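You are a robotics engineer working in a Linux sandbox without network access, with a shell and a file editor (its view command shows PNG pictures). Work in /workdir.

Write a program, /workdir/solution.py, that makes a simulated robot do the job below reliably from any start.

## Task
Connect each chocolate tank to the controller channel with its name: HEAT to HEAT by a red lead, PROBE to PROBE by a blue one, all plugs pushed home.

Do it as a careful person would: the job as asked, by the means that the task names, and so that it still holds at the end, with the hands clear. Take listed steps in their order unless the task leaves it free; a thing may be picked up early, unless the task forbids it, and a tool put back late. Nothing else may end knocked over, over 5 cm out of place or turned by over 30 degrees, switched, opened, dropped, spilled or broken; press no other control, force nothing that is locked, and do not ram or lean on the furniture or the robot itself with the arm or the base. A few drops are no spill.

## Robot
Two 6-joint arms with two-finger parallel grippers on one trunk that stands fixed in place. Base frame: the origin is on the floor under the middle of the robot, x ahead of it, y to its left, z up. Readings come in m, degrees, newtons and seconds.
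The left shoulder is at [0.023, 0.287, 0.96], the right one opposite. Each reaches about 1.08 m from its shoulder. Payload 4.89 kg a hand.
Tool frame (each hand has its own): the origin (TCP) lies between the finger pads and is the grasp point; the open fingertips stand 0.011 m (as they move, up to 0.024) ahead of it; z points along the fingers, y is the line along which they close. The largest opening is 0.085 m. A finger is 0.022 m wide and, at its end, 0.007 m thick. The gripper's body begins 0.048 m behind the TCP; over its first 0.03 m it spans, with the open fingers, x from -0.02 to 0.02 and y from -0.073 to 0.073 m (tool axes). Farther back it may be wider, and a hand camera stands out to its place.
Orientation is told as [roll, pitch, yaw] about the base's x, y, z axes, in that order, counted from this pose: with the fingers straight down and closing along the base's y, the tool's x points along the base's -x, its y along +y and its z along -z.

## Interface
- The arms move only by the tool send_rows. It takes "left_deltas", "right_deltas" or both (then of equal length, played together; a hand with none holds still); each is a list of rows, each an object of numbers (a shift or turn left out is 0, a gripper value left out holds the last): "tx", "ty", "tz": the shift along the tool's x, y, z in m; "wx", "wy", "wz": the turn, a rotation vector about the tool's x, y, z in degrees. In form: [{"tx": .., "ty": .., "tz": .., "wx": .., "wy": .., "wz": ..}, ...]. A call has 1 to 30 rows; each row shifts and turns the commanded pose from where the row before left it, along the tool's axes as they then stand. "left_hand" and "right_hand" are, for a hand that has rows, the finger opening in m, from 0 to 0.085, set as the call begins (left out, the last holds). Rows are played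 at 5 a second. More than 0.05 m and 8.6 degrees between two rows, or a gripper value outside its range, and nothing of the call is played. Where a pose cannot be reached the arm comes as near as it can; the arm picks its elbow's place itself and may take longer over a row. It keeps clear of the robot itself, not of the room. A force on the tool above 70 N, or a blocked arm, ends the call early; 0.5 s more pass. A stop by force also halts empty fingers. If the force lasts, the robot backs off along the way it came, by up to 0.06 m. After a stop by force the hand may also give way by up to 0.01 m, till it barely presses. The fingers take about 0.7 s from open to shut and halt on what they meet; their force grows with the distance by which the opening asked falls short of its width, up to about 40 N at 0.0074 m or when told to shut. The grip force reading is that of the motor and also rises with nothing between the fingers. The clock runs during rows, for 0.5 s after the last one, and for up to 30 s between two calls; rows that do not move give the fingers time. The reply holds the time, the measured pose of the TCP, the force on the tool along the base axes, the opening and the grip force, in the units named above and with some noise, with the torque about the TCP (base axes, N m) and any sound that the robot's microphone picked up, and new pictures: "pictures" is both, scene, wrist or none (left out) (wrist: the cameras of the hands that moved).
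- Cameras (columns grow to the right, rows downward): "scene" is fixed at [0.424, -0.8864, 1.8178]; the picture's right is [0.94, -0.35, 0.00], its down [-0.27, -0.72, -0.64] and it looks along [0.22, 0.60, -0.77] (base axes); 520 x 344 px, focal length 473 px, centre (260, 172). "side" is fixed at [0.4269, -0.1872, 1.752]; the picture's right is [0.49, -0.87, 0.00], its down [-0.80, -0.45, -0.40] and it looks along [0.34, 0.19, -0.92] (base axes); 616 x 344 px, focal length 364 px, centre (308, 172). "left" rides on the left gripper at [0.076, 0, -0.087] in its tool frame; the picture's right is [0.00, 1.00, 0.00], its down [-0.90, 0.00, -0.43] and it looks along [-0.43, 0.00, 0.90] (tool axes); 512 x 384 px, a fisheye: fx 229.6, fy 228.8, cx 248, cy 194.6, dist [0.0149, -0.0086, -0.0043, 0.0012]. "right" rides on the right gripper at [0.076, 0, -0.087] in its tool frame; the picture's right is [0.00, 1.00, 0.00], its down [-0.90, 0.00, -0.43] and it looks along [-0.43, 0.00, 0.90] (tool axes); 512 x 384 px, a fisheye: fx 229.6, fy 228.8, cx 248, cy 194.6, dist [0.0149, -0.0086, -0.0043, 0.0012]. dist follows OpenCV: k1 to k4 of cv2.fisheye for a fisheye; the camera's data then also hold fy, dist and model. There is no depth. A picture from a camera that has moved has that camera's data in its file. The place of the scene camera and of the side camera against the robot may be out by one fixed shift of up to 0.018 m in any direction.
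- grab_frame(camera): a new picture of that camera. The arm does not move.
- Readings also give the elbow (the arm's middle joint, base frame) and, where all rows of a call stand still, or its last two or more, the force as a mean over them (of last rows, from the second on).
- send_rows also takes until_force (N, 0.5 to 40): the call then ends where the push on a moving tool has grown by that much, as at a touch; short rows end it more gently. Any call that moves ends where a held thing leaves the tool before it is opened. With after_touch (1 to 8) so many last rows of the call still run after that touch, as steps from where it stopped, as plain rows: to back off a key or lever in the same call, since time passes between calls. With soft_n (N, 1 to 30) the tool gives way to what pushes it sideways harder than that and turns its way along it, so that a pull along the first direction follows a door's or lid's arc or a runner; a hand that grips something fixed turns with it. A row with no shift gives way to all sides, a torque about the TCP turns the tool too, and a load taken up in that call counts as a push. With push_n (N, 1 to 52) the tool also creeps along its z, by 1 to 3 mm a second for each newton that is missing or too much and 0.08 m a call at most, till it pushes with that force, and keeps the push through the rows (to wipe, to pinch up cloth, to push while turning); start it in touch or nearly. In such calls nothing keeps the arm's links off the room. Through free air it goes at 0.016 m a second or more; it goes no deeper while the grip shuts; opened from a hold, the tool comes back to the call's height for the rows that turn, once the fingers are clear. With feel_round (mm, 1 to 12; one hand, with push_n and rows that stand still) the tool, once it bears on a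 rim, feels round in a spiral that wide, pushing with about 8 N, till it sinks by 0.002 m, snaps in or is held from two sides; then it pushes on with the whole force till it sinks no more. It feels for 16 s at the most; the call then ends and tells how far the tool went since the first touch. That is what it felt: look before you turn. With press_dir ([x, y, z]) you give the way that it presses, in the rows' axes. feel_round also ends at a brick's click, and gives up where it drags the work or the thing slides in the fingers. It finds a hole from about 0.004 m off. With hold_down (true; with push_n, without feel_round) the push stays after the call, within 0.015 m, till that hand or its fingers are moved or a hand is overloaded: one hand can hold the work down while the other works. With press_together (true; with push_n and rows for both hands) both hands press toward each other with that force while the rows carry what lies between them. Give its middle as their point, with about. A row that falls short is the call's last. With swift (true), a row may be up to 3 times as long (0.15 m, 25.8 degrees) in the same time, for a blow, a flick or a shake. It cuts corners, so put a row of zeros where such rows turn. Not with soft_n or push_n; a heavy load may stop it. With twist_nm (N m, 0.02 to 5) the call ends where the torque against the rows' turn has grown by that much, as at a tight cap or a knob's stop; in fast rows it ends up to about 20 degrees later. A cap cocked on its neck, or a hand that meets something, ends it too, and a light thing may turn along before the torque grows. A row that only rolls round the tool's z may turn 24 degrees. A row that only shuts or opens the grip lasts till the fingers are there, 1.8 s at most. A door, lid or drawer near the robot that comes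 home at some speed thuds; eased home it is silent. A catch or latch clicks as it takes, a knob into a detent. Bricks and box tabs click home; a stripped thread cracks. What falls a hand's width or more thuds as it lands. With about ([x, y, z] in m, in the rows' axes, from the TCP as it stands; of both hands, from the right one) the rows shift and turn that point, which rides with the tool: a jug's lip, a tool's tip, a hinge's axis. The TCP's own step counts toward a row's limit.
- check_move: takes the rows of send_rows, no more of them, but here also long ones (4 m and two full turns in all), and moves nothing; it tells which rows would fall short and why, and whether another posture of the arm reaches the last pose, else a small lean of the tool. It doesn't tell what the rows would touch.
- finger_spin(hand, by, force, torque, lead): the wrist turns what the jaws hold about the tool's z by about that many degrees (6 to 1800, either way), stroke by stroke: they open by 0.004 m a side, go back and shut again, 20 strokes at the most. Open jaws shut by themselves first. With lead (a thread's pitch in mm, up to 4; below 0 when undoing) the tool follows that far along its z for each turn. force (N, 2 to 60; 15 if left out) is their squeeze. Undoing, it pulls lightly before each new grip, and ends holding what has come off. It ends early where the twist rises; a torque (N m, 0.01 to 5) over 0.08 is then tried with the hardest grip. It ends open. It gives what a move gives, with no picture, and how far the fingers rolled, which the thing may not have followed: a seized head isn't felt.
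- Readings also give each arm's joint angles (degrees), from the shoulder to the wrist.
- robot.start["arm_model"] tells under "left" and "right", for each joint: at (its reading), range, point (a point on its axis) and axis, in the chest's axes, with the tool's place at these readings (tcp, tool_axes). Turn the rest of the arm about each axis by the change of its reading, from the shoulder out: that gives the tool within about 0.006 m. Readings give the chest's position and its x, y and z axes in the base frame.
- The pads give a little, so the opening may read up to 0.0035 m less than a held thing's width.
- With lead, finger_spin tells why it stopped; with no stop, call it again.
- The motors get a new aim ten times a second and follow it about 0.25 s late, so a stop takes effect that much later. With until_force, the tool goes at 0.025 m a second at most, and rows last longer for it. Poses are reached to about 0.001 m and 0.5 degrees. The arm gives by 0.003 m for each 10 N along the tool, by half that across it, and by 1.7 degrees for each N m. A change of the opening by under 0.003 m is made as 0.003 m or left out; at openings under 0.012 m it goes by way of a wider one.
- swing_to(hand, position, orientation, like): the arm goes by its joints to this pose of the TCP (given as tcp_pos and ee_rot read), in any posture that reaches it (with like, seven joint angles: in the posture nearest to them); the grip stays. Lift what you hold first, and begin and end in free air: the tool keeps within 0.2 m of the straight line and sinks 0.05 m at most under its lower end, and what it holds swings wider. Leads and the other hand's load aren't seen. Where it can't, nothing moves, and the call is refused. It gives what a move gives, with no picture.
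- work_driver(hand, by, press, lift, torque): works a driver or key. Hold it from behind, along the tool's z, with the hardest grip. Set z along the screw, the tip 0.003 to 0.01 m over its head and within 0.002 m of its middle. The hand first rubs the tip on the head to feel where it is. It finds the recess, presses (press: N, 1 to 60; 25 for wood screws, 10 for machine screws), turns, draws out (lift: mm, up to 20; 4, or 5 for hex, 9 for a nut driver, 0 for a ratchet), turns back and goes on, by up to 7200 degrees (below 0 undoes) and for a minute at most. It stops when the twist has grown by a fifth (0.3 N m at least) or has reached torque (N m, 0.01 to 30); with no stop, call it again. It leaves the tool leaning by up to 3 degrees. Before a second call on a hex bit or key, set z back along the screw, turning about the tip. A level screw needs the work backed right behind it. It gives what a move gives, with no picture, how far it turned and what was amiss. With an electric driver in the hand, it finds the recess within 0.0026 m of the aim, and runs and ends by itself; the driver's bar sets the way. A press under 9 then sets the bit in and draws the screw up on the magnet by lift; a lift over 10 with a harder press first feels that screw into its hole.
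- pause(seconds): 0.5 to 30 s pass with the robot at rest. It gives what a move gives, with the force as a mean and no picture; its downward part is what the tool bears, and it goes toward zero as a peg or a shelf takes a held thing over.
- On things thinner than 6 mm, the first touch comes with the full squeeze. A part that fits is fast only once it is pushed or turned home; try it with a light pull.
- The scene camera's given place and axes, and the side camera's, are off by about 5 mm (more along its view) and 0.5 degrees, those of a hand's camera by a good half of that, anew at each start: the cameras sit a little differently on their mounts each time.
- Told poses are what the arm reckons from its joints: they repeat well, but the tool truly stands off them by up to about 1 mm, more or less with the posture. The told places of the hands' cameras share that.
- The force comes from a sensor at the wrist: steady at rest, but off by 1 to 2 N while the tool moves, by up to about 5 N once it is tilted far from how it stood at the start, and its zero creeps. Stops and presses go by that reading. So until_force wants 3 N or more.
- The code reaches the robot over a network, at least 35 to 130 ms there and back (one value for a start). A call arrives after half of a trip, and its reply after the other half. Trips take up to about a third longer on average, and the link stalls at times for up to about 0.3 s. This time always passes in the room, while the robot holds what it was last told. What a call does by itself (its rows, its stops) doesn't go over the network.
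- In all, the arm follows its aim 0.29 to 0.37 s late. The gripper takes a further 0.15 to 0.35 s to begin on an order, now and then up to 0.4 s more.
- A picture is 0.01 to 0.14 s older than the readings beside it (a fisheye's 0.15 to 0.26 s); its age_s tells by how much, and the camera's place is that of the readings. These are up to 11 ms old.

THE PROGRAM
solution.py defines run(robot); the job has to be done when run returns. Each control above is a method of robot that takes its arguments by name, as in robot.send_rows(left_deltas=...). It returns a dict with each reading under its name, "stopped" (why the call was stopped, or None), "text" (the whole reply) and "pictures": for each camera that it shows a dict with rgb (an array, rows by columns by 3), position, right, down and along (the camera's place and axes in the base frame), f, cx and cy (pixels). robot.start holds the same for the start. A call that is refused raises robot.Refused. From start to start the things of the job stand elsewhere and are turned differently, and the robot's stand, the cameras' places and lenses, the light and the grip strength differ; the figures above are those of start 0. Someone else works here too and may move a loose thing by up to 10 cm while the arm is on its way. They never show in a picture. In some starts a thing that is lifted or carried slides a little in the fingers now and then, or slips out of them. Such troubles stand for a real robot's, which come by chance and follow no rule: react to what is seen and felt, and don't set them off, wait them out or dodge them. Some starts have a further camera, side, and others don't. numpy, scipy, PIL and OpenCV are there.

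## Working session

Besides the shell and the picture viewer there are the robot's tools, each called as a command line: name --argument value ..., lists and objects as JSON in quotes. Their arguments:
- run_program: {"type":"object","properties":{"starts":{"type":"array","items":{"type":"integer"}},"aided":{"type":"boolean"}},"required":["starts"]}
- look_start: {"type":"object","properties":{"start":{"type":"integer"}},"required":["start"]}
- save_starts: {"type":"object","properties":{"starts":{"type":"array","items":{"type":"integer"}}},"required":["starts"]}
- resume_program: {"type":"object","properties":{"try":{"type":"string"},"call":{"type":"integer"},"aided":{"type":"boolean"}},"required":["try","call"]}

Start 0 reads:
time_s: 0.0
left_tcp_pos: [0.5406, 0.1469, 1.0692]
left_ee_rot: [-0.1, 0.0, -0.1]
left_force: [0.0, 0.0, 0.0]
left_moment: [0.0, 0.0, 0.0]
left_gripper_width: 0.0853
left_finger_force: 0.0
left_joint angles: [15.5, 6.8, 0.0, 93.6, 100.5, 89.9, 15.5]
left_elbow: [0.107, 0.4002, 1.382]
right_tcp_pos: [0.5035, -0.2456, 1.058]
right_ee_rot: [0.0, 0.0, -0.1]
right_force: [0.0, 0.0, 0.0]
right_moment: [0.0, 0.0, 0.0]
right_gripper_width: 0.0853
right_finger_force: 0.1
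right_joint angles: [5.1, -3.4, 0.0, 105.8, 102.4, 90.0, 5.2]
right_elbow: [0.0339, -0.415, 1.384]
chest position: [0.0, 0.0001, 0.96]
chest axes: [[1.0, -0.0004, 0.0], [0.0004, 1.0, 0.0], [0.0, 0.0, 1.0]]
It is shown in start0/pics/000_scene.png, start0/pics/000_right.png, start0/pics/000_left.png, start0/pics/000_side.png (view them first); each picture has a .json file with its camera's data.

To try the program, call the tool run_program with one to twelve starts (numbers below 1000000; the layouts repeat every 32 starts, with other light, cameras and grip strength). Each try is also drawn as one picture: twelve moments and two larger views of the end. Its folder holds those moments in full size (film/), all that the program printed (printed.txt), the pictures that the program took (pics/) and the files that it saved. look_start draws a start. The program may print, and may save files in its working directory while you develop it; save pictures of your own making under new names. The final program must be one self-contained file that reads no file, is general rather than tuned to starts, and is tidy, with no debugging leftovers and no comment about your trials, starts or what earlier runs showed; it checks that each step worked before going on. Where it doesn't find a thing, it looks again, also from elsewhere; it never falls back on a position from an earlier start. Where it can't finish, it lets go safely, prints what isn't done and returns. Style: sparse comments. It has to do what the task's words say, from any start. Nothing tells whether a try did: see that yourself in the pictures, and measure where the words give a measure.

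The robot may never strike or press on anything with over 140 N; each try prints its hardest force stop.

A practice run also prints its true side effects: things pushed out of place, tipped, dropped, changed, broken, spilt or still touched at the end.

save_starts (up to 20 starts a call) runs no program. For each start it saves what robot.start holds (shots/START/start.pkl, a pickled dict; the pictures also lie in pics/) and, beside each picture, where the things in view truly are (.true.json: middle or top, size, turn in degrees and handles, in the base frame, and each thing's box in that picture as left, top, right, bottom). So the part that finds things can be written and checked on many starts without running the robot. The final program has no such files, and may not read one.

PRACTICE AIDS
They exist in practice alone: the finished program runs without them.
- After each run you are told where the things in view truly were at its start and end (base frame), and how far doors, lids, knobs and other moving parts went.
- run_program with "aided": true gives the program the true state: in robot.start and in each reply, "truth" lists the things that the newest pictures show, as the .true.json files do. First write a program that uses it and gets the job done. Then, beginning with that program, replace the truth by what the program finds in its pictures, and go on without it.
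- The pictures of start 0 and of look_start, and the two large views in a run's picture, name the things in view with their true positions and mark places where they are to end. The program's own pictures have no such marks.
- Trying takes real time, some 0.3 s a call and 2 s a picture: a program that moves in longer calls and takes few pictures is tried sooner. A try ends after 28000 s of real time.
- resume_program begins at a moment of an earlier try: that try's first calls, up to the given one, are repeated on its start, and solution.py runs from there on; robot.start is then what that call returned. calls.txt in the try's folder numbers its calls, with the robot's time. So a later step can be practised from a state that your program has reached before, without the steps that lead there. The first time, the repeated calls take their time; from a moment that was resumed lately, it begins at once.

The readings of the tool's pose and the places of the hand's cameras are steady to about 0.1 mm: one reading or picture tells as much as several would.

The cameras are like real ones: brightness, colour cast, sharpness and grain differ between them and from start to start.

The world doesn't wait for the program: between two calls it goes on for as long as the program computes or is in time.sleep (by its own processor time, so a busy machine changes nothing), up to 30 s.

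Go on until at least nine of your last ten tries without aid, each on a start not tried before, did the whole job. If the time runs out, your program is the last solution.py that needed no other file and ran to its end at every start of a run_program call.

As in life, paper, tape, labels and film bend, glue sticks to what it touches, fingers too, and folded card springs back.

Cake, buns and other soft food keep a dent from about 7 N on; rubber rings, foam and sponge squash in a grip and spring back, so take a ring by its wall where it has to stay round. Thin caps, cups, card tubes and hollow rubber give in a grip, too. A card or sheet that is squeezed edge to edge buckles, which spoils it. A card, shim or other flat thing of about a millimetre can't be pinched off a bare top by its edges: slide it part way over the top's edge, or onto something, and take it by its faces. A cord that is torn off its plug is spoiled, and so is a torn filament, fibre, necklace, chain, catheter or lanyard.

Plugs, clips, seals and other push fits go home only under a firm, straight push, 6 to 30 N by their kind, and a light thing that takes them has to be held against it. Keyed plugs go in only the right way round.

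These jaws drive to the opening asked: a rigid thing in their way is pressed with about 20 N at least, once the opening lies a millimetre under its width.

```bash
cd /workdir; ls -laR . | head -60; for f in start0/pics/*.json; do echo $f; cat $f; echo; done; nproc; python3 -c "import cv2, scipy, numpy; print(cv2.__version__, scipy.__version__, numpy.__version__)"; pip list 2>/dev/null
```

```text
.:
total 16
drwxr-xr-x  4 agent agent 4096 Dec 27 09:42 .
drwxr-xr-x 22 root  root  4096 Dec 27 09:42 ..
drwxr-xr-x  2 agent agent 4096 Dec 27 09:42 pics
drwxr-xr-x  3 agent agent 4096 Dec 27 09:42 start0

./pics:
total 8
drwxr-xr-x 2 agent agent 4096 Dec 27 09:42 .
drwxr-xr-x 4 agent agent 4096 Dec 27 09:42 ..

./start0:
total 12
drwxr-xr-x 3 agent agent 4096 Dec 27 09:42 .
drwxr-xr-x 4 agent agent 4096 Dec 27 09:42 ..
drwxr-xr-x 2 agent agent 4096 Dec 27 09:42 pics

./start0/pics:
total 1228
drwxr-xr-x 2 agent agent   4096 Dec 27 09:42 .
drwxr-xr-x 3 agent agent   4096 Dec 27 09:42 ..
-rw-r--r-- 1 agent agent    268 Jan  1  1970 000_left.json
-rw-r--r-- 1 agent agent 284437 Jan  1  1970 000_left.png
-rw-r--r-- 1 agent agent    274 Jan  1  1970 000_right.json
-rw-r--r-- 1 agent agent 311365 Jan  1  1970 000_right.png
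-rw-r--r-- 1 agent agent    197 Jan  1  1970 000_scene.json
-rw-r--r-- 1 agent agent 264270 Jan  1  1970 000_scene.png
-rw-r--r-- 1 agent agent    198 Jan  1  1970 000_side.json
-rw-r--r-- 1 agent agent 362476 Jan  1  1970 000_side.png
start0/pics/000_left.json
{"position": [0.4651, 0.1462, 1.157], "right": [0.0004, 1.0, -0.0021], "down": [0.9028, 0.0005, 0.43], "along": [0.43, -0.0021, -0.9028], "f": 229.6, "cx": 248.0, "cy": 194.6, "fy": 228.8, "dist": [0.0149, -0.0086, -0.0043, 0.0012], "model": "fisheye", "age_s": 0.213}
start0/pics/000_right.json
{"position": [0.4273, -0.2452, 1.1448], "right": [-0.0001, 1.0, 0.0009], "down": [0.9033, -0.0002, 0.4291], "along": [0.4291, 0.0008, -0.9033], "f": 229.6, "cx": 248.0, "cy": 194.6, "fy": 228.8, "dist": [0.0149, -0.0086, -0.0043, 0.0012], "model": "fisheye", "age_s": 0.249}
start0/pics/000_scene.json
{"position": [0.424, -0.8864, 1.8178], "right": [0.9377, -0.3473, 0.0], "down": [-0.2667, -0.7201, -0.6405], "along": [0.2225, 0.6007, -0.7679], "f": 472.6, "cx": 260.0, "cy": 172.0, "age_s": 0.08}
start0/pics/000_side.json
{"position": [0.4269, -0.1872, 1.752], "right": [0.4887, -0.8725, 0.0], "down": [-0.8014, -0.4489, -0.3952], "along": [0.3448, 0.1931, -0.9186], "f": 363.7, "cx": 308.0, "cy": 172.0, "age_s": 0.076}
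2
4.12.0 1.16.1 2.3.5
```

View /workdir/start0/pics/000_scene.png

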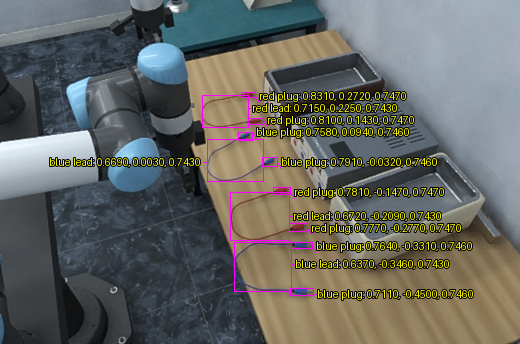

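View /workdir/start0/pics/000_side.png

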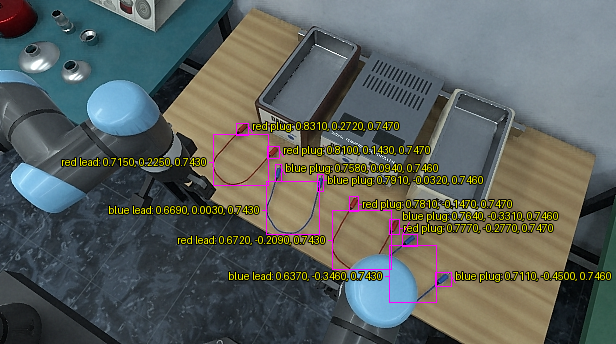

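View /workdir/start0/pics/000_left.png

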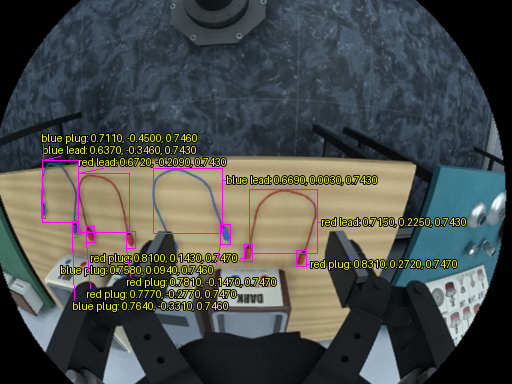

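View /workdir/start0/pics/000_right.png

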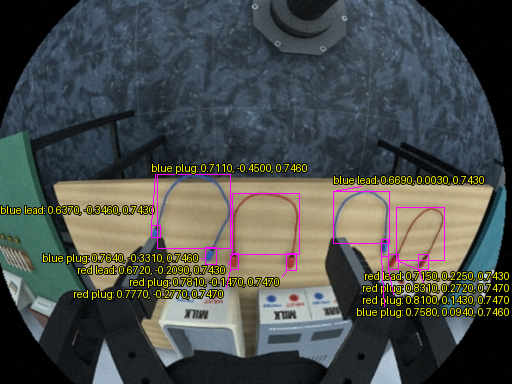

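save_starts --starts '[0,1,2,3,4,5,6,7,8,9,10,11,12,13,14,15]'

```text
shots/0: start.pkl, pics/000_scene.true.json, pics/000_right.true.json, pics/000_left.true.json, pics/000_side.true.json
shots/1: start.pkl, pics/000_scene.true.json, pics/000_right.true.json, pics/000_left.true.json, pics/000_side.true.json
shots/2: start.pkl, pics/000_scene.true.json, pics/000_right.true.json, pics/000_left.true.json, pics/000_side.true.json
shots/3: start.pkl, pics/000_scene.true.json, pics/000_right.true.json, pics/000_left.true.json, pics/000_side.true.json
shots/4: start.pkl, pics/000_scene.true.json, pics/000_right.true.json, pics/000_left.true.json, pics/000_side.true.json
shots/5: start.pkl, pics/000_scene.true.json, pics/000_right.true.json, pics/000_left.true.json, pics/000_side.true.json
shots/6: start.pkl, pics/000_scene.true.json, pics/000_right.true.json, pics/000_left.true.json, pics/000_side.true.json
shots/7: start.pkl, pics/000_scene.true.json, pics/000_right.true.json, pics/000_left.true.json, pics/000_side.true.json
shots/8: start.pkl, pics/000_scene.true.json, pics/000_right.true.json, pics/000_left.true.json, pics/000_side.true.json
shots/9: start.pkl, pics/000_scene.true.json, pics/000_right.true.json, pics/000_left.true.json, pics/000_side.true.json
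shots/10: start.pkl, pics/000_scene.true.json, pics/000_right.true.json, pics/000_left.true.json, pics/000_side.true.json
shots/11: start.pkl, pics/000_scene.true.json, pics/000_right.true.json, pics/000_left.true.json, pics/000_side.true.json
shots/12: start.pkl, pics/000_scene.true.json, pics/000_right.true.json, pics/000_left.true.json, pics/000_side.true.json
shots/13: start.pkl, pics/000_scene.true.json, pics/000_right.true.json, pics/000_left.true.json, pics/000_side.true.json
shots/14: start.pkl, pics/000_scene.true.json, pics/000_right.true.json, pics/000_left.true.json, pics/000_side.true.json
shots/15: start.pkl, pics/000_scene.true.json, pics/000_right.true.json, pics/000_left.true.json, pics/000_side.true.json
```

save_starts --starts '[16,17,18,19,20,21,22,23,24,25,26,27,28,29,30,31]'

```text
shots/16: start.pkl, pics/000_scene.true.json, pics/000_right.true.json, pics/000_left.true.json, pics/000_side.true.json
shots/17: start.pkl, pics/000_scene.true.json, pics/000_right.true.json, pics/000_left.true.json, pics/000_side.true.json
shots/18: start.pkl, pics/000_scene.true.json, pics/000_right.true.json, pics/000_left.true.json, pics/000_side.true.json
shots/19: start.pkl, pics/000_scene.true.json, pics/000_right.true.json, pics/000_left.true.json, pics/000_side.true.json
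shots/20: start.pkl, pics/000_scene.true.json, pics/000_right.true.json, pics/000_left.true.json, pics/000_side.true.json
shots/21: start.pkl, pics/000_scene.true.json, pics/000_right.true.json, pics/000_left.true.json, pics/000_side.true.json
shots/22: start.pkl, pics/000_scene.true.json, pics/000_right.true.json, pics/000_left.true.json, pics/000_side.true.json
shots/23: start.pkl, pics/000_scene.true.json, pics/000_right.true.json, pics/000_left.true.json, pics/000_side.true.json
shots/24: start.pkl, pics/000_scene.true.json, pics/000_right.true.json, pics/000_left.true.json, pics/000_side.true.json
shots/25: start.pkl, pics/000_scene.true.json, pics/000_right.true.json, pics/000_left.true.json, pics/000_side.true.json
shots/26: start.pkl, pics/000_scene.true.json, pics/000_right.true.json, pics/000_left.true.json, pics/000_side.true.json
shots/27: start.pkl, pics/000_scene.true.json, pics/000_right.true.json, pics/000_left.true.json, pics/000_side.true.json
shots/28: start.pkl, pics/000_scene.true.json, pics/000_right.true.json, pics/000_left.true.json, pics/000_side.true.json
shots/29: start.pkl, pics/000_scene.true.json, pics/000_right.true.json, pics/000_left.true.json, pics/000_side.true.json
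shots/30: start.pkl, pics/000_scene.true.json, pics/000_right.true.json, pics/000_left.true.json, pics/000_side.true.json
shots/31: start.pkl, pics/000_scene.true.json, pics/000_right.true.json, pics/000_left.true.json, pics/000_side.true.json
```

```bash
cd /workdir; ls -R shots/0; cat shots/0/pics/000_scene.true.json; echo; cat shots/0/pics/000_right.true.json; python3 -c "
import pickle
d=pickle.load(open('shots/0/start.pkl','rb'))
for k,v in d.items():
    if k=='pictures':
        for c,p in v.items(): print(c,{a:(b if a!='rgb' else b.shape) for a,b in p.items()})
    else: print(k,repr(v))
"
```

```text
shots/0:
pics
start.pkl

shots/0/pics:
000_left.json
000_left.png
000_left.true.json
000_right.json
000_right.png
000_right.true.json
000_scene.json
000_scene.png
000_scene.true.json
000_side.json
000_side.png
000_side.true.json
{"time_s": 0.0, "things": [{"name": "red lead", "centre": [0.715, 0.225, 0.743], "corners": [[0.787, 0.147, 0.747], [0.808, 0.275, 0.747], [0.682, 0.28, 0.742], [0.663, 0.189, 0.742]], "top_z": 0.748, "box": [202, 95, 248, 127]}, {"name": "red plug", "centre": [0.831, 0.272, 0.747], "size": [0.015, 0.015, 0.05], "yaw": -100.0, "tilt": 90, "foot_top_z": [0.74, 0.755], "box": [241, 92, 255, 97]}, {"name": "red plug", "centre": [0.81, 0.143, 0.747], "size": [0.015, 0.015, 0.05], "yaw": -100.0, "tilt": 90, "foot_top_z": [0.74, 0.755], "box": [248, 118, 263, 124]}, {"name": "blue lead", "centre": [0.669, 0.003, 0.743], "corners": [[0.634, -0.049, 0.742], [0.767, -0.038, 0.746], [0.733, 0.087, 0.746], [0.627, 0.049, 0.742]], "top_z": 0.747, "box": [207, 139, 263, 181]}, {"name": "blue plug", "centre": [0.758, 0.094, 0.746], "size": [0.013, 0.013, 0.055], "yaw": -75.0, "tilt": 90, "foot_top_z": [0.74, 0.753], "box": [238, 132, 252, 140]}, {"name":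 "blue plug", "centre": [0.791, -0.032, 0.746], "size": [0.013, 0.013, 0.055], "yaw": -75.0, "tilt": 90, "foot_top_z": [0.74, 0.753], "box": [262, 157, 277, 166]}, {"name": "red lead", "centre": [0.672, -0.209, 0.743], "corners": [[0.754, -0.276, 0.747], [0.758, -0.147, 0.747], [0.636, -0.156, 0.742], [0.626, -0.252, 0.742]], "top_z": 0.748, "box": [230, 192, 289, 240]}, {"name": "red plug", "centre": [0.781, -0.147, 0.747], "size": [0.015, 0.015, 0.05], "yaw": -92.0, "tilt": 90, "foot_top_z": [0.74, 0.755], "box": [273, 187, 290, 194]}, {"name": "red plug", "centre": [0.777, -0.277, 0.747], "size": [0.015, 0.015, 0.05], "yaw": -92.0, "tilt": 90, "foot_top_z": [0.74, 0.755], "box": [289, 223, 307, 231]}, {"name": "blue lead", "centre": [0.637, -0.346, 0.743], "corners": [[0.687, -0.44, 0.746], [0.74, -0.321, 0.746], [0.633, -0.284, 0.742], [0.577, -0.364, 0.742]], "top_z": 0.747, "box": [234, 242, 291, 291]}, {"name": "blue plug", "centre": [0.764, -0.331, 0.746], "size": [0.013, 0.013, 0.055], "yaw": -114.0, "tilt": 90, "foot_top_z": [0.74, 0.753], "box": [291, 242, 312, 248]}, {"name": "blue plug", "centre": [0.711, -0.45, 0.746], "size": [0.013, 0.013, 0.055], "yaw": -114.0, "tilt": 90, "foot_top_z": [0.74, 0.753], "box": [290, 288, 313, 295]}]}
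{"time_s": 0.0, "things": [{"name": "red lead", "centre": [0.715, 0.225, 0.743], "corners": [[0.787, 0.147, 0.747], [0.808, 0.275, 0.747], [0.682, 0.28, 0.742], [0.663, 0.189, 0.742]], "top_z": 0.748, "box": [396, 207, 444, 260]}, {"name": "red plug", "centre": [0.831, 0.272, 0.747], "size": [0.015, 0.015, 0.05], "yaw": -100.0, "tilt": 90, "foot_top_z": [0.74, 0.755], "box": [418, 254, 428, 269]}, {"name": "red plug", "centre": [0.81, 0.143, 0.747], "size": [0.015, 0.015, 0.05], "yaw": -100.0, "tilt": 90, "foot_top_z": [0.74, 0.755], "box": [388, 254, 398, 269]}, {"name": "blue lead", "centre": [0.669, 0.003, 0.743], "corners": [[0.634, -0.049, 0.742], [0.767, -0.038, 0.746], [0.733, 0.087, 0.746], [0.627, 0.049, 0.742]], "top_z": 0.747, "box": [333, 191, 389, 243]}, {"name": "blue plug", "centre": [0.758, 0.094, 0.746], "size": [0.013, 0.013, 0.055], "yaw": -75.0, "tilt": 90, "foot_top_z": [0.74, 0.753], "box": [381, 239, 388, 256]}, {"name": "blue plug", "centre": [0.791, -0.032, 0.746], "size": [0.013, 0.013, 0.055], "yaw": -75.0, "tilt": 90, "foot_top_z": [0.74, 0.753]}, {"name": "red lead", "centre": [0.672, -0.209, 0.743], "corners": [[0.754, -0.276, 0.747], [0.758, -0.147, 0.747], [0.636, -0.156, 0.742], [0.626, -0.252, 0.742]], "top_z": 0.748, "box": [232, 193, 299, 254]}, {"name": "red plug", "centre": [0.781, -0.147, 0.747], "size": [0.015, 0.015, 0.05], "yaw": -92.0, "tilt": 90, "foot_top_z": [0.74, 0.755], "box": [286, 253, 296, 270]}, {"name": "red plug", "centre": [0.777, -0.277, 0.747], "size": [0.015, 0.015, 0.05], "yaw": -92.0, "tilt": 90, "foot_top_z": [0.74, 0.755], "box": [230, 253, 238, 269]}, {"name": "blue lead", "centre": [0.637, -0.346, 0.743], "corners": [[0.687, -0.44, 0.746], [0.74, -0.321, 0.746], [0.633, -0.284, 0.742], [0.577, -0.364, 0.742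]], "top_z": 0.747, "box": [157, 174, 230, 248]}, {"name": "blue plug", "centre": [0.764, -0.331, 0.746], "size": [0.013, 0.013, 0.055], "yaw": -114.0, "tilt": 90, "foot_top_z": [0.74, 0.753], "box": [205, 247, 216, 264]}, {"name": "blue plug", "centre": [0.711, -0.45, 0.746], "size": [0.013, 0.013, 0.055], "yaw": -114.0, "tilt": 90, "foot_top_z": [0.74, 0.753], "box": [151, 225, 160, 237]}]}stopped None
text 'time_s: 0.0\nleft_tcp_pos: [0.5406, 0.1469, 1.0692]\nleft_ee_rot: [-0.1, 0.0, -0.1]\nleft_force: [0.0, 0.0, 0.0]\nleft_moment: [0.0, 0.0, 0.0]\nleft_gripper_width: 0.0853\nleft_finger_force: 0.0\nleft_joint angles: [15.5, 6.8, 0.0, 93.6, 100.5, 89.9, 15.5]\nleft_elbow: [0.107, 0.4002, 1.382]\nright_tcp_pos: [0.5035, -0.2456, 1.058]\nright_ee_rot: [0.0, 0.0, -0.1]\nright_force: [0.0, 0.0, 0.0]\nright_moment: [0.0, 0.0, 0.0]\nright_gripper_width: 0.0853\nright_finger_force: 0.1\nright_joint angles: [5.1, -3.4, 0.0, 105.8, 102.4, 90.0, 5.2]\nright_elbow: [0.0339, -0.415, 1.384]\nchest position: [0.0, 0.0001, 0.96]\nchest axes: [[1.0, -0.0004, 0.0], [0.0004, 1.0, 0.0], [0.0, 0.0, 1.0]]'
time_s 0.0
left_tcp_pos [0.5406, 0.1469, 1.0692]
left_ee_rot [-0.1, 0.0, -0.1]
left_force [0.0, 0.0, 0.0]
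left_moment [0.0, 0.0, 0.0]
left_gripper_width 0.0853
left_finger_force 0.0
left_joint angles [15.5, 6.8, 0.0, 93.6, 100.5, 89.9, 15.5]
left_elbow [0.107, 0.4002, 1.382]
right_tcp_pos [0.5035, -0.2456, 1.058]
right_ee_rot [0.0, 0.0, -0.1]
right_force [0.0, 0.0, 0.0]
right_moment [0.0, 0.0, 0.0]
right_gripper_width 0.0853
right_finger_force 0.1
right_joint angles [5.1, -3.4, 0.0, 105.8, 102.4, 90.0, 5.2]
right_elbow [0.0339, -0.415, 1.384]
chest position [0.0, 0.0001, 0.96]
chest axes [[1.0, -0.0004, 0.0], [0.0004, 1.0, 0.0], [0.0, 0.0, 1.0]]
scene {'position': array([ 0.424 , -0.8864,  1.8178]), 'right': array([ 0.9377, -0.3473,  0.    ]), 'down': array([-0.2667, -0.7201, -0.6405]), 'along': array([ 0.2225,  0.6007, -0.7679]), 'f': 472.6, 'cx': 260.0, 'cy': 172.0, 'age_s': 0.08, 'rgb': (344, 520, 3)}
right {'position': array([ 0.4273, -0.2452,  1.1448]), 'right': array([-1.e-04,  1.e+00,  9.e-04]), 'down': array([ 9.033e-01, -2.000e-04,  4.291e-01]), 'along': array([ 4.291e-01,  8.000e-04, -9.033e-01]), 'f': 229.6, 'cx': 248.0, 'cy': 194.6, 'fy': 228.8, 'dist': array([ 0.0149, -0.0086, -0.0043,  0.0012]), 'model': 'fisheye', 'age_s': 0.249, 'rgb': (384, 512, 3)}
left {'position': array([0.4651, 0.1462, 1.157 ]), 'right': array([ 4.0e-04,  1.0e+00, -2.1e-03]), 'down': array([9.028e-01, 5.000e-04, 4.300e-01]), 'along': array([ 0.43  , -0.0021, -0.9028]), 'f': 229.6, 'cx': 248.0, 'cy': 194.6, 'fy': 228.8, 'dist': array([ 0.0149, -0.0086, -0.0043,  0.0012]), 'model': 'fisheye', 'age_s': 0.213, 'rgb': (384, 512, 3)}
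side {'position': array([ 0.4269, -0.1872,  1.752 ]), 'right': array([ 0.4887, -0.8725,  0.    ]), 'down': array([-0.8014, -0.4489, -0.3952]), 'along': array([ 0.3448,  0.1931, -0.9186]), 'f': 363.7, 'cx': 308.0, 'cy': 172.0, 'age_s': 0.076, 'rgb': (344, 616, 3)}
arm_model {'left': {'at': [15.51, 6.78, 0.0, 93.6, 100.46, 89.89, 15.46], 'range': [[-170.0, 170.0], [-95.0, 112.0], [0.0, 0.0], [2.0, 164.0], [-66.0, 273.0], [-170.0, 170.0], [-175.0, 175.0]], 'point': [[0.06, 0.42, 0.0], [0.0231, 0.287, 0.0], [0.0231, 0.287, 0.0], [0.1065, 0.3998, 0.422], [0.478, 0.2967, 0.3513], [0.4441, 0.1743, 0.3513], [0.5405, 0.1474, 0.2515]], 'axis': [[0.0, 0.0, -1.0], [0.2675, 0.9636, 0.0], [0.0, 0.0, 0.0], [0.2675, 0.9636, 0.0], [-0.2675, -0.9636, 0.0], [0.9636, -0.2675, 0.0013], [-0.0008, 0.0021, 1.0]], 'slides': [False, False, False, False, False, False, False], 'tcp': [0.5406, 0.1471, 0.1094], 'tool_axes': [[-1.0, 0.001, -0.0008], [0.001, 1.0, -0.0021], [0.0008, -0.0021, -1.0]]}, 'right': {'at': [5.15, -3.38, 0.0, 105.81, 102.4, 89.95, 5.17], 'range': [[-170.0, 170.0], [-95.0, 112.0], [0.0, 0.0], [2.0, 164.0], [-66.0, 273.0], [-170.0, 170.0], [-175.0, 175.0]], 'point': [[0.06, -0.42, 0.0], [0.0476, -0.2826, 0.0], [0.0476, -0.2826, 0.0], [0.0344, -0.4153, 0.4243], [0.4157, -0.3809, 0.3399], [0.4043, -0.2544, 0.3399], [0.5038, -0.2454, 0.2399]], 'axis': [[0.0, 0.0, 1.0], [-0.0897, 0.996, 0.0], [0.0, 0.0, 0.0], [-0.0897, 0.996, 0.0], [0.0897, -0.996, 0.0], [-0.996, -0.0897, 0.0004], [-0.0005, 0.0008, -1.0]], 'slides': [False, False, False, False, False, False, False], 'tcp': [0.5038, -0.2453, 0.0979], 'tool_axes': [[-1.0, 0.0005, 0.0005], [0.0005, 1.0, 0.0008], [-0.0005, 0.0008, -1.0]]}}
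```

```bash
cd /workdir; mkdir -p tmp; cat > mont.py <<'E'
import sys, cv2, numpy as np
def montage(files, out, cols=3, scale=1.0, labels=None):
    ims=[cv2.imread(f) if isinstance(f,str) else f for f in files]
    h=max(i.shape[0] for i in ims); w=max(i.shape[1] for i in ims)
    rows=(len(ims)+cols-1)//cols
    M=np.zeros((rows*h,cols*w,3),np.uint8)
    for k,i in enumerate(ims):
        r,c=divmod(k,cols); M[r*h:r*h+i.shape[0],c*w:c*w+i.shape[1]]=i
        l=labels[k] if labels else (files[k][-28:] if isinstance(files[k],str) else str(k))
        cv2.putText(M,l,(c*w+3,r*h+14),0,0.45,(0,255,255),1)
    if scale!=1: M=cv2.resize(M,None,fx=scale,fy=scale,interpolation=cv2.INTER_CUBIC if scale>1 else cv2.INTER_AREA)
    cv2.imwrite(out,M)
if __name__=='__main__':
    montage(sys.argv[4:],sys.argv[1],int(sys.argv[2]),float(sys.argv[3]))
E
python3 mont.py tmp/a.png 3 1 shots/{0,1,2,3,4,5,6,7,8,9,10,11}/pics/000_scene.png
python3 mont.py tmp/b.png 2 1.7 shots/0/pics/000_{scene,side,left,right}.png
python3 - <<'E'
import json,pickle,numpy as np
for s in range(32):
    d=pickle.load(open(f'shots/{s}/start.pkl','rb'))
    th={}
    for c in d['pictures']:
        for t in json.load(open(f'shots/{s}/pics/000_{c}.true.json'))['things']:
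            th[(t['name'],tuple(t['centre']))]=t
    print(s,list(d['pictures']),d['left_tcp_pos'],d['right_tcp_pos'],d['chest position'])
    print('   ',' '.join(f"{k[0][0]}{k[1]}@{t['yaw']:.0f}" for k,t in sorted(th.items(),key=lambda a:-a[0][1][1]) if 'plug' in k[0]), set(k[0] for k in th)-{'red plug','blue plug','red lead','blue lead'})
E
```

```text
0 ['scene', 'right', 'left', 'side'] [0.5406, 0.1469, 1.0692] [0.5035, -0.2456, 1.058] [0.0, 0.0001, 0.96]
    r(0.831, 0.272, 0.747)@-100 r(0.81, 0.143, 0.747)@-100 b(0.758, 0.094, 0.746)@-75 b(0.791, -0.032, 0.746)@-75 r(0.781, -0.147, 0.747)@-92 r(0.777, -0.277, 0.747)@-92 b(0.764, -0.331, 0.746)@-114 b(0.711, -0.45, 0.746)@-114 set()
1 ['scene', 'right', 'left', 'side'] [0.5385, 0.1551, 1.1142] [0.6044, -0.2406, 1.0348] [-0.0, -0.0, 0.96]
    r(0.766, 0.26, 0.747)@-120 r(0.701, 0.147, 0.747)@-120 b(0.786, 0.142, 0.746)@-83 b(0.802, 0.013, 0.746)@-83 r(0.804, -0.056, 0.747)@-117 r(0.745, -0.172, 0.747)@-117 b(0.796, -0.276, 0.746)@-115 b(0.741, -0.394, 0.746)@-115 set()
2 ['scene', 'right', 'left', 'side'] [0.542, 0.1427, 1.0491] [0.6394, -0.3044, 1.0614] [0.0, 0.0002, 0.9601]
    r(0.733, 0.281, 0.747)@-80 r(0.754, 0.153, 0.747)@-80 b(0.79, 0.075, 0.746)@-95 b(0.78, -0.055, 0.746)@-95 r(0.783, -0.106, 0.747)@-86 b(0.693, -0.165, 0.747)@-87 r(0.791, -0.236, 0.747)@-86 b(0.699, -0.295, 0.746)@-87 set()
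3 ['scene', 'right', 'left', 'side'] [0.557, 0.2408, 1.0312] [0.5386, -0.3042, 1.0363] [-0.0, 0.0001, 0.96]
    r(0.8, 0.329, 0.747)@-105 r(0.766, 0.204, 0.747)@-105 b(0.788, 0.1, 0.746)@-74 r(0.788, 0.034, 0.747)@-116 b(0.833, -0.036, 0.746)@-75 r(0.722, -0.072, 0.748)@-118 b(0.816, -0.168, 0.746)@-105 b(0.783, -0.294, 0.746)@-105 set()
4 ['scene', 'right', 'left', 'side'] [0.4986, 0.2558, 1.0642] [0.6121, -0.2412, 1.1167] [0.0, 0.0001, 0.9601]
    r(0.703, 0.32, 0.747)@-61 r(0.758, 0.206, 0.748)@-57 b(0.786, 0.153, 0.746)@-89 b(0.799, 0.027, 0.746)@-86 r(0.781, -0.007, 0.747)@-91 r(0.779, -0.137, 0.747)@-91 b(0.75, -0.245, 0.746)@-93 b(0.742, -0.374, 0.746)@-93 set()
5 ['scene', 'right', 'left', 'side'] [0.5395, 0.1508, 1.0403] [0.6001, -0.4603, 1.0692] [0.0001, 0.0001, 0.96]
    r(0.806, 0.177, 0.747)@-88 r(0.811, 0.047, 0.747)@-88 b(0.756, 0.0, 0.746)@-71 r(0.709, -0.074, 0.747)@-52 b(0.798, -0.123, 0.746)@-71 r(0.788, -0.177, 0.747)@-53 b(0.731, -0.34, 0.746)@-88 b(0.734, -0.47, 0.746)@-88 set()
6 ['scene', 'right', 'left', 'side'] [0.6512, 0.2964, 1.106] [0.5209, -0.3275, 1.0986] [-0.0, -0.0, 0.9599]
    r(0.811, 0.315, 0.747)@-111 r(0.765, 0.193, 0.747)@-111 b(0.759, 0.016, 0.746)@-64 r(0.789, -0.066, 0.747)@-100 b(0.804, -0.111, 0.746)@-61 r(0.77, -0.195, 0.747)@-100 b(0.788, -0.297, 0.746)@-121 b(0.72, -0.408, 0.746)@-121 set()
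7 ['scene', 'right', 'left', 'side'] [0.5113, 0.2307, 1.0833] [0.5897, -0.3178, 1.1052] [0.0001, -0.0001, 0.9599]
    r(0.81, 0.36, 0.747)@-93 r(0.802, 0.23, 0.747)@-93 b(0.783, 0.12, 0.746)@-90 b(0.783, -0.01, 0.746)@-90 r(0.788, -0.058, 0.747)@-113 r(0.738, -0.178, 0.747)@-113 b(0.81, -0.32, 0.746)@-108 b(0.77, -0.444, 0.746)@-108 set()
8 ['scene', 'right', 'left', 'side'] [0.5433, 0.2917, 1.0612] [0.5292, -0.1847, 1.0906] [-0.0, -0.0, 0.96]
    r(0.715, 0.318, 0.747)@-83 b(0.812, 0.206, 0.746)@-89 r(0.731, 0.189, 0.748)@-83 b(0.814, 0.076, 0.746)@-89 r(0.796, -0.02, 0.747)@-86 r(0.806, -0.15, 0.747)@-86 b(0.822, -0.283, 0.746)@-113 b(0.772, -0.403, 0.746)@-113 set()
9 ['scene', 'right', 'left', 'side'] [0.5357, 0.1648, 1.1363] [0.696, -0.3632, 1.0443] [-0.0, 0.0001, 0.9598]
    r(0.799, 0.207, 0.747)@-78 r(0.826, 0.08, 0.747)@-78 b(0.789, 0.012, 0.746)@-76 r(0.734, -0.06, 0.747)@-61 b(0.821, -0.114, 0.746)@-76 r(0.797, -0.174, 0.747)@-61 b(0.797, -0.309, 0.746)@-95 b(0.786, -0.439, 0.746)@-95 {'milk chocolate tank'}
10 ['scene', 'right', 'left', 'side'] [0.532, 0.2881, 1.102] [0.6249, -0.2872, 1.0929] [-0.0, -0.0, 0.9601]
    r(0.806, 0.275, 0.747)@-126 b(0.801, 0.206, 0.746)@-116 r(0.729, 0.17, 0.747)@-126 b(0.745, 0.089, 0.746)@-115 r(0.747, 0.018, 0.747)@-75 r(0.782, -0.108, 0.747)@-74 b(0.714, -0.162, 0.746)@-78 b(0.741, -0.289, 0.746)@-78 set()
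11 ['scene', 'right', 'left', 'side'] [0.6152, 0.1891, 1.0941] [0.6336, -0.3192, 1.0426] [0.0, -0.0001, 0.9601]
    r(0.793, 0.335, 0.747)@-86 r(0.803, 0.205, 0.747)@-86 b(0.758, 0.0, 0.746)@-105 r(0.777, -0.055, 0.747)@-96 b(0.725, -0.125, 0.746)@-105 r(0.764, -0.184, 0.747)@-96 b(0.784, -0.269, 0.746)@-100 b(0.761, -0.397, 0.746)@-100 set()
12 ['scene', 'right', 'left', 'side'] [0.5234, 0.2014, 1.072] [0.577, -0.229, 1.1048] [-0.0003, 0.0001, 0.96]
    r(0.814, 0.363, 0.747)@-111 r(0.768, 0.241, 0.747)@-111 b(0.809, 0.011, 0.746)@-90 r(0.791, -0.076, 0.747)@-100 b(0.81, -0.119, 0.746)@-90 r(0.782, -0.207, 0.747)@-98 b(0.741, -0.257, 0.746)@-69 b(0.787, -0.379, 0.746)@-69 set()
13 ['scene', 'right', 'left', 'side'] [0.6688, 0.3267, 1.0808] [0.5425, -0.1402, 1.0333] [0.0, -0.0001, 0.9598]
    r(0.792, 0.396, 0.747)@-100 r(0.769, 0.268, 0.747)@-100 b(0.765, 0.09, 0.746)@-62 r(0.806, 0.048, 0.747)@-89 b(0.825, -0.026, 0.746)@-62 r(0.82, -0.085, 0.747)@-85 b(0.745, -0.188, 0.746)@-94 b(0.736, -0.318, 0.746)@-94 set()
14 ['scene', 'right', 'left', 'side'] [0.5719, 0.2252, 1.0363] [0.6597, -0.3822, 1.076] [0.0001, -0.0001, 0.9599]
    r(0.71, 0.292, 0.747)@-65 r(0.765, 0.174, 0.747)@-65 b(0.746, 0.124, 0.746)@-74 b(0.782, -0.001, 0.746)@-74 r(0.807, -0.121, 0.747)@-94 r(0.798, -0.25, 0.747)@-94 b(0.816, -0.313, 0.746)@-78 b(0.843, -0.44, 0.746)@-78 set()
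15 ['scene', 'right', 'left', 'side'] [0.6145, 0.1733, 1.0372] [0.6522, -0.4044, 1.1087] [0.0, -0.0001, 0.9601]
    r(0.728, 0.228, 0.747)@-94 r(0.72, 0.098, 0.747)@-94 b(0.794, 0.071, 0.746)@-102 b(0.767, -0.056, 0.746)@-102 r(0.793, -0.115, 0.747)@-107 b(0.794, -0.161, 0.746)@-105 r(0.755, -0.239, 0.747)@-107 b(0.76, -0.287, 0.746)@-105 set()
16 ['scene', 'right', 'left', 'side'] [0.5586, 0.2974, 1.1177] [0.543, -0.1397, 1.1206] [0.0001, 0.0, 0.9601]
    r(0.785, 0.282, 0.747)@-96 r(0.773, 0.153, 0.747)@-96 b(0.775, 0.082, 0.746)@-108 r(0.798, 0.03, 0.747)@-110 b(0.736, -0.042, 0.746)@-108 r(0.753, -0.092, 0.747)@-110 b(0.808, -0.244, 0.746)@-91 b(0.806, -0.374, 0.746)@-91 set()
17 ['scene', 'right', 'left', 'side'] [0.5344, 0.1686, 1.0813] [0.5206, -0.2073, 1.127] [0.0002, 0.0, 0.9601]
    r(0.725, 0.344, 0.747)@-87 r(0.732, 0.215, 0.747)@-87 b(0.804, 0.215, 0.746)@-94 b(0.795, 0.086, 0.746)@-94 r(0.778, -0.043, 0.747)@-112 r(0.729, -0.163, 0.747)@-112 b(0.803, -0.22, 0.746)@-88 b(0.808, -0.35, 0.746)@-88 set()
18 ['scene', 'right', 'left', 'side'] [0.6303, 0.2427, 1.0786] [0.5769, -0.3102, 1.1335] [-0.0002, -0.0, 0.9601]
    r(0.777, 0.298, 0.747)@-100 r(0.755, 0.17, 0.747)@-100 b(0.756, -0.013, 0.746)@-80 r(0.761, -0.082, 0.747)@-80 b(0.779, -0.141, 0.746)@-80 r(0.784, -0.21, 0.747)@-80 b(0.814, -0.338, 0.746)@-96 b(0.8, -0.467, 0.746)@-96 set()
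19 ['scene', 'right', 'left', 'side'] [0.5133, 0.2244, 1.083] [0.577, -0.2354, 1.0698] [-0.0, 0.0001, 0.96]
    r(0.811, 0.322, 0.747)@-127 r(0.734, 0.218, 0.747)@-127 b(0.773, 0.119, 0.746)@-99 b(0.753, -0.009, 0.746)@-99 r(0.735, -0.063, 0.747)@-70 r(0.78, -0.185, 0.747)@-70 b(0.809, -0.3, 0.746)@-89 b(0.811, -0.43, 0.746)@-89 set()
20 ['scene', 'right', 'left', 'side'] [0.5444, 0.1332, 1.0693] [0.5759, -0.3087, 1.039] [-0.0001, -0.0002, 0.96]
    r(0.897, 0.356, 0.747)@-125 r(0.821, 0.25, 0.747)@-125 b(0.749, 0.003, 0.746)@-81 r(0.809, -0.065, 0.747)@-111 b(0.8, -0.121, 0.746)@-76 r(0.752, -0.187, 0.747)@-110 b(0.811, -0.351, 0.746)@-70 b(0.856, -0.473, 0.746)@-70 set()
21 ['scene', 'right', 'left', 'side'] [0.5386, 0.1562, 1.105] [0.5649, -0.3575, 1.033] [-0.0001, 0.0001, 0.96]
    r(0.749, 0.184, 0.747)@-108 b(0.789, 0.109, 0.746)@-103 r(0.709, 0.06, 0.747)@-108 b(0.76, -0.017, 0.746)@-103 r(0.755, -0.055, 0.747)@-96 r(0.742, -0.184, 0.747)@-96 b(0.758, -0.267, 0.746)@-71 b(0.8, -0.39, 0.746)@-71 set()
22 ['scene', 'right', 'left', 'side'] [0.5676, 0.2608, 1.0807] [0.6543, -0.2541, 1.0361] [0.0001, 0.0001, 0.9599]
    r(0.783, 0.307, 0.747)@-86 r(0.792, 0.177, 0.747)@-86 b(0.734, 0.018, 0.746)@-81 r(0.796, -0.051, 0.747)@-92 b(0.754, -0.111, 0.746)@-81 r(0.792, -0.181, 0.747)@-92 b(0.768, -0.265, 0.746)@-107 b(0.73, -0.39, 0.746)@-107 set()
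23 ['scene', 'right', 'left', 'side'] [0.534, 0.3225, 1.0809] [0.6142, -0.2392, 1.1248] [-0.0001, -0.0, 0.96]
    r(0.821, 0.469, 0.747)@-107 r(0.784, 0.344, 0.747)@-107 b(0.773, 0.209, 0.746)@-81 r(0.806, 0.135, 0.747)@-107 b(0.793, 0.08, 0.746)@-81 r(0.766, 0.011, 0.747)@-108 b(0.723, -0.16, 0.746)@-72 b(0.762, -0.284, 0.746)@-72 set()
24 ['scene', 'right', 'left', 'side'] [0.6117, 0.2532, 1.1268] [0.5869, -0.2733, 1.089] [-0.0001, 0.0002, 0.9602]
    r(0.806, 0.342, 0.747)@-109 r(0.763, 0.219, 0.747)@-109 b(0.789, 0.068, 0.746)@-84 r(0.777, 0.015, 0.747)@-100 b(0.803, -0.061, 0.746)@-84 r(0.761, -0.108, 0.747)@-102 b(0.716, -0.19, 0.746)@-96 b(0.703, -0.32, 0.746)@-95 set()
25 ['scene', 'right', 'left', 'side'] [0.5385, 0.1541, 1.1323] [0.5386, -0.3546, 1.1071] [-0.0001, 0.0, 0.9599]
    r(0.76, 0.235, 0.747)@-78 r(0.787, 0.108, 0.747)@-78 b(0.762, -0.025, 0.746)@-81 r(0.773, -0.104, 0.747)@-90 b(0.78, -0.154, 0.746)@-85 r(0.773, -0.233, 0.747)@-94 b(0.701, -0.346, 0.746)@-55 b(0.775, -0.453, 0.746)@-55 set()
26 ['scene', 'right', 'left', 'side'] [0.5477, 0.1223, 1.0623] [0.5316, -0.2837, 1.0348] [-0.0, -0.0, 0.9601]
    r(0.753, 0.189, 0.747)@-82 r(0.772, 0.06, 0.747)@-81 b(0.848, 0.04, 0.746)@-105 b(0.814, -0.085, 0.746)@-105 r(0.836, -0.194, 0.747)@-89 r(0.837, -0.324, 0.747)@-89 b(0.845, -0.368, 0.746)@-104 b(0.814, -0.494, 0.746)@-104 set()
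27 ['scene', 'right', 'left', 'side'] [0.5118, 0.2285, 1.1263] [0.6929, -0.3819, 1.0604] [0.0001, 0.0, 0.9599]
    r(0.781, 0.259, 0.747)@-119 r(0.718, 0.145, 0.747)@-119 b(0.766, 0.021, 0.746)@-87 r(0.782, -0.055, 0.747)@-81 b(0.772, -0.109, 0.746)@-86 b(0.697, -0.17, 0.746)@-60 r(0.802, -0.183, 0.747)@-81 b(0.762, -0.283, 0.746)@-60 {'milk chocolate tank'}
28 ['scene', 'right', 'left', 'side'] [0.5397, 0.1519, 1.1071] [0.5794, -0.353, 1.0458] [0.0001, -0.0001, 0.96]
    r(0.753, 0.091, 0.747)@-74 b(0.802, 0.04, 0.746)@-84 r(0.792, -0.034, 0.747)@-74 b(0.819, -0.088, 0.746)@-83 r(0.798, -0.215, 0.747)@-94 r(0.79, -0.345, 0.747)@-94 b(0.813, -0.419, 0.746)@-101 b(0.788, -0.547, 0.746)@-101 set()
29 ['scene', 'right', 'left', 'side'] [0.5899, 0.2592, 1.0802] [0.5188, -0.2117, 1.0944] [-0.0, -0.0002, 0.9599]
    r(0.71, 0.205, 0.747)@-100 b(0.788, 0.165, 0.746)@-92 r(0.687, 0.077, 0.748)@-100 b(0.782, 0.035, 0.746)@-92 r(0.774, -0.11, 0.747)@-98 r(0.755, -0.238, 0.747)@-98 b(0.812, -0.348, 0.746)@-73 b(0.849, -0.473, 0.746)@-73 set()
30 ['scene', 'right', 'left', 'side'] [0.6154, 0.2904, 1.0408] [0.712, -0.3671, 1.036] [-0.0002, -0.0001, 0.9599]
    r(0.802, 0.376, 0.747)@-108 r(0.763, 0.252, 0.747)@-108 b(0.757, 0.196, 0.746)@-81 b(0.777, 0.067, 0.746)@-81 r(0.797, 0.004, 0.747)@-92 r(0.793, -0.126, 0.747)@-92 b(0.804, -0.237, 0.746)@-118 b(0.744, -0.353, 0.746)@-118 {'milk chocolate tank'}
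31 ['scene', 'right', 'left', 'side'] [0.5794, 0.1437, 1.078] [0.4813, -0.2878, 1.1397] [0.0, 0.0, 0.96]
    r(0.68, 0.266, 0.747)@-75 r(0.714, 0.141, 0.747)@-75 b(0.811, -0.009, 0.746)@-87 r(0.75, -0.082, 0.747)@-72 b(0.818, -0.139, 0.746)@-87 r(0.792, -0.205, 0.747)@-71 b(0.779, -0.34, 0.746)@-75 b(0.813, -0.465, 0.746)@-75 set()
```

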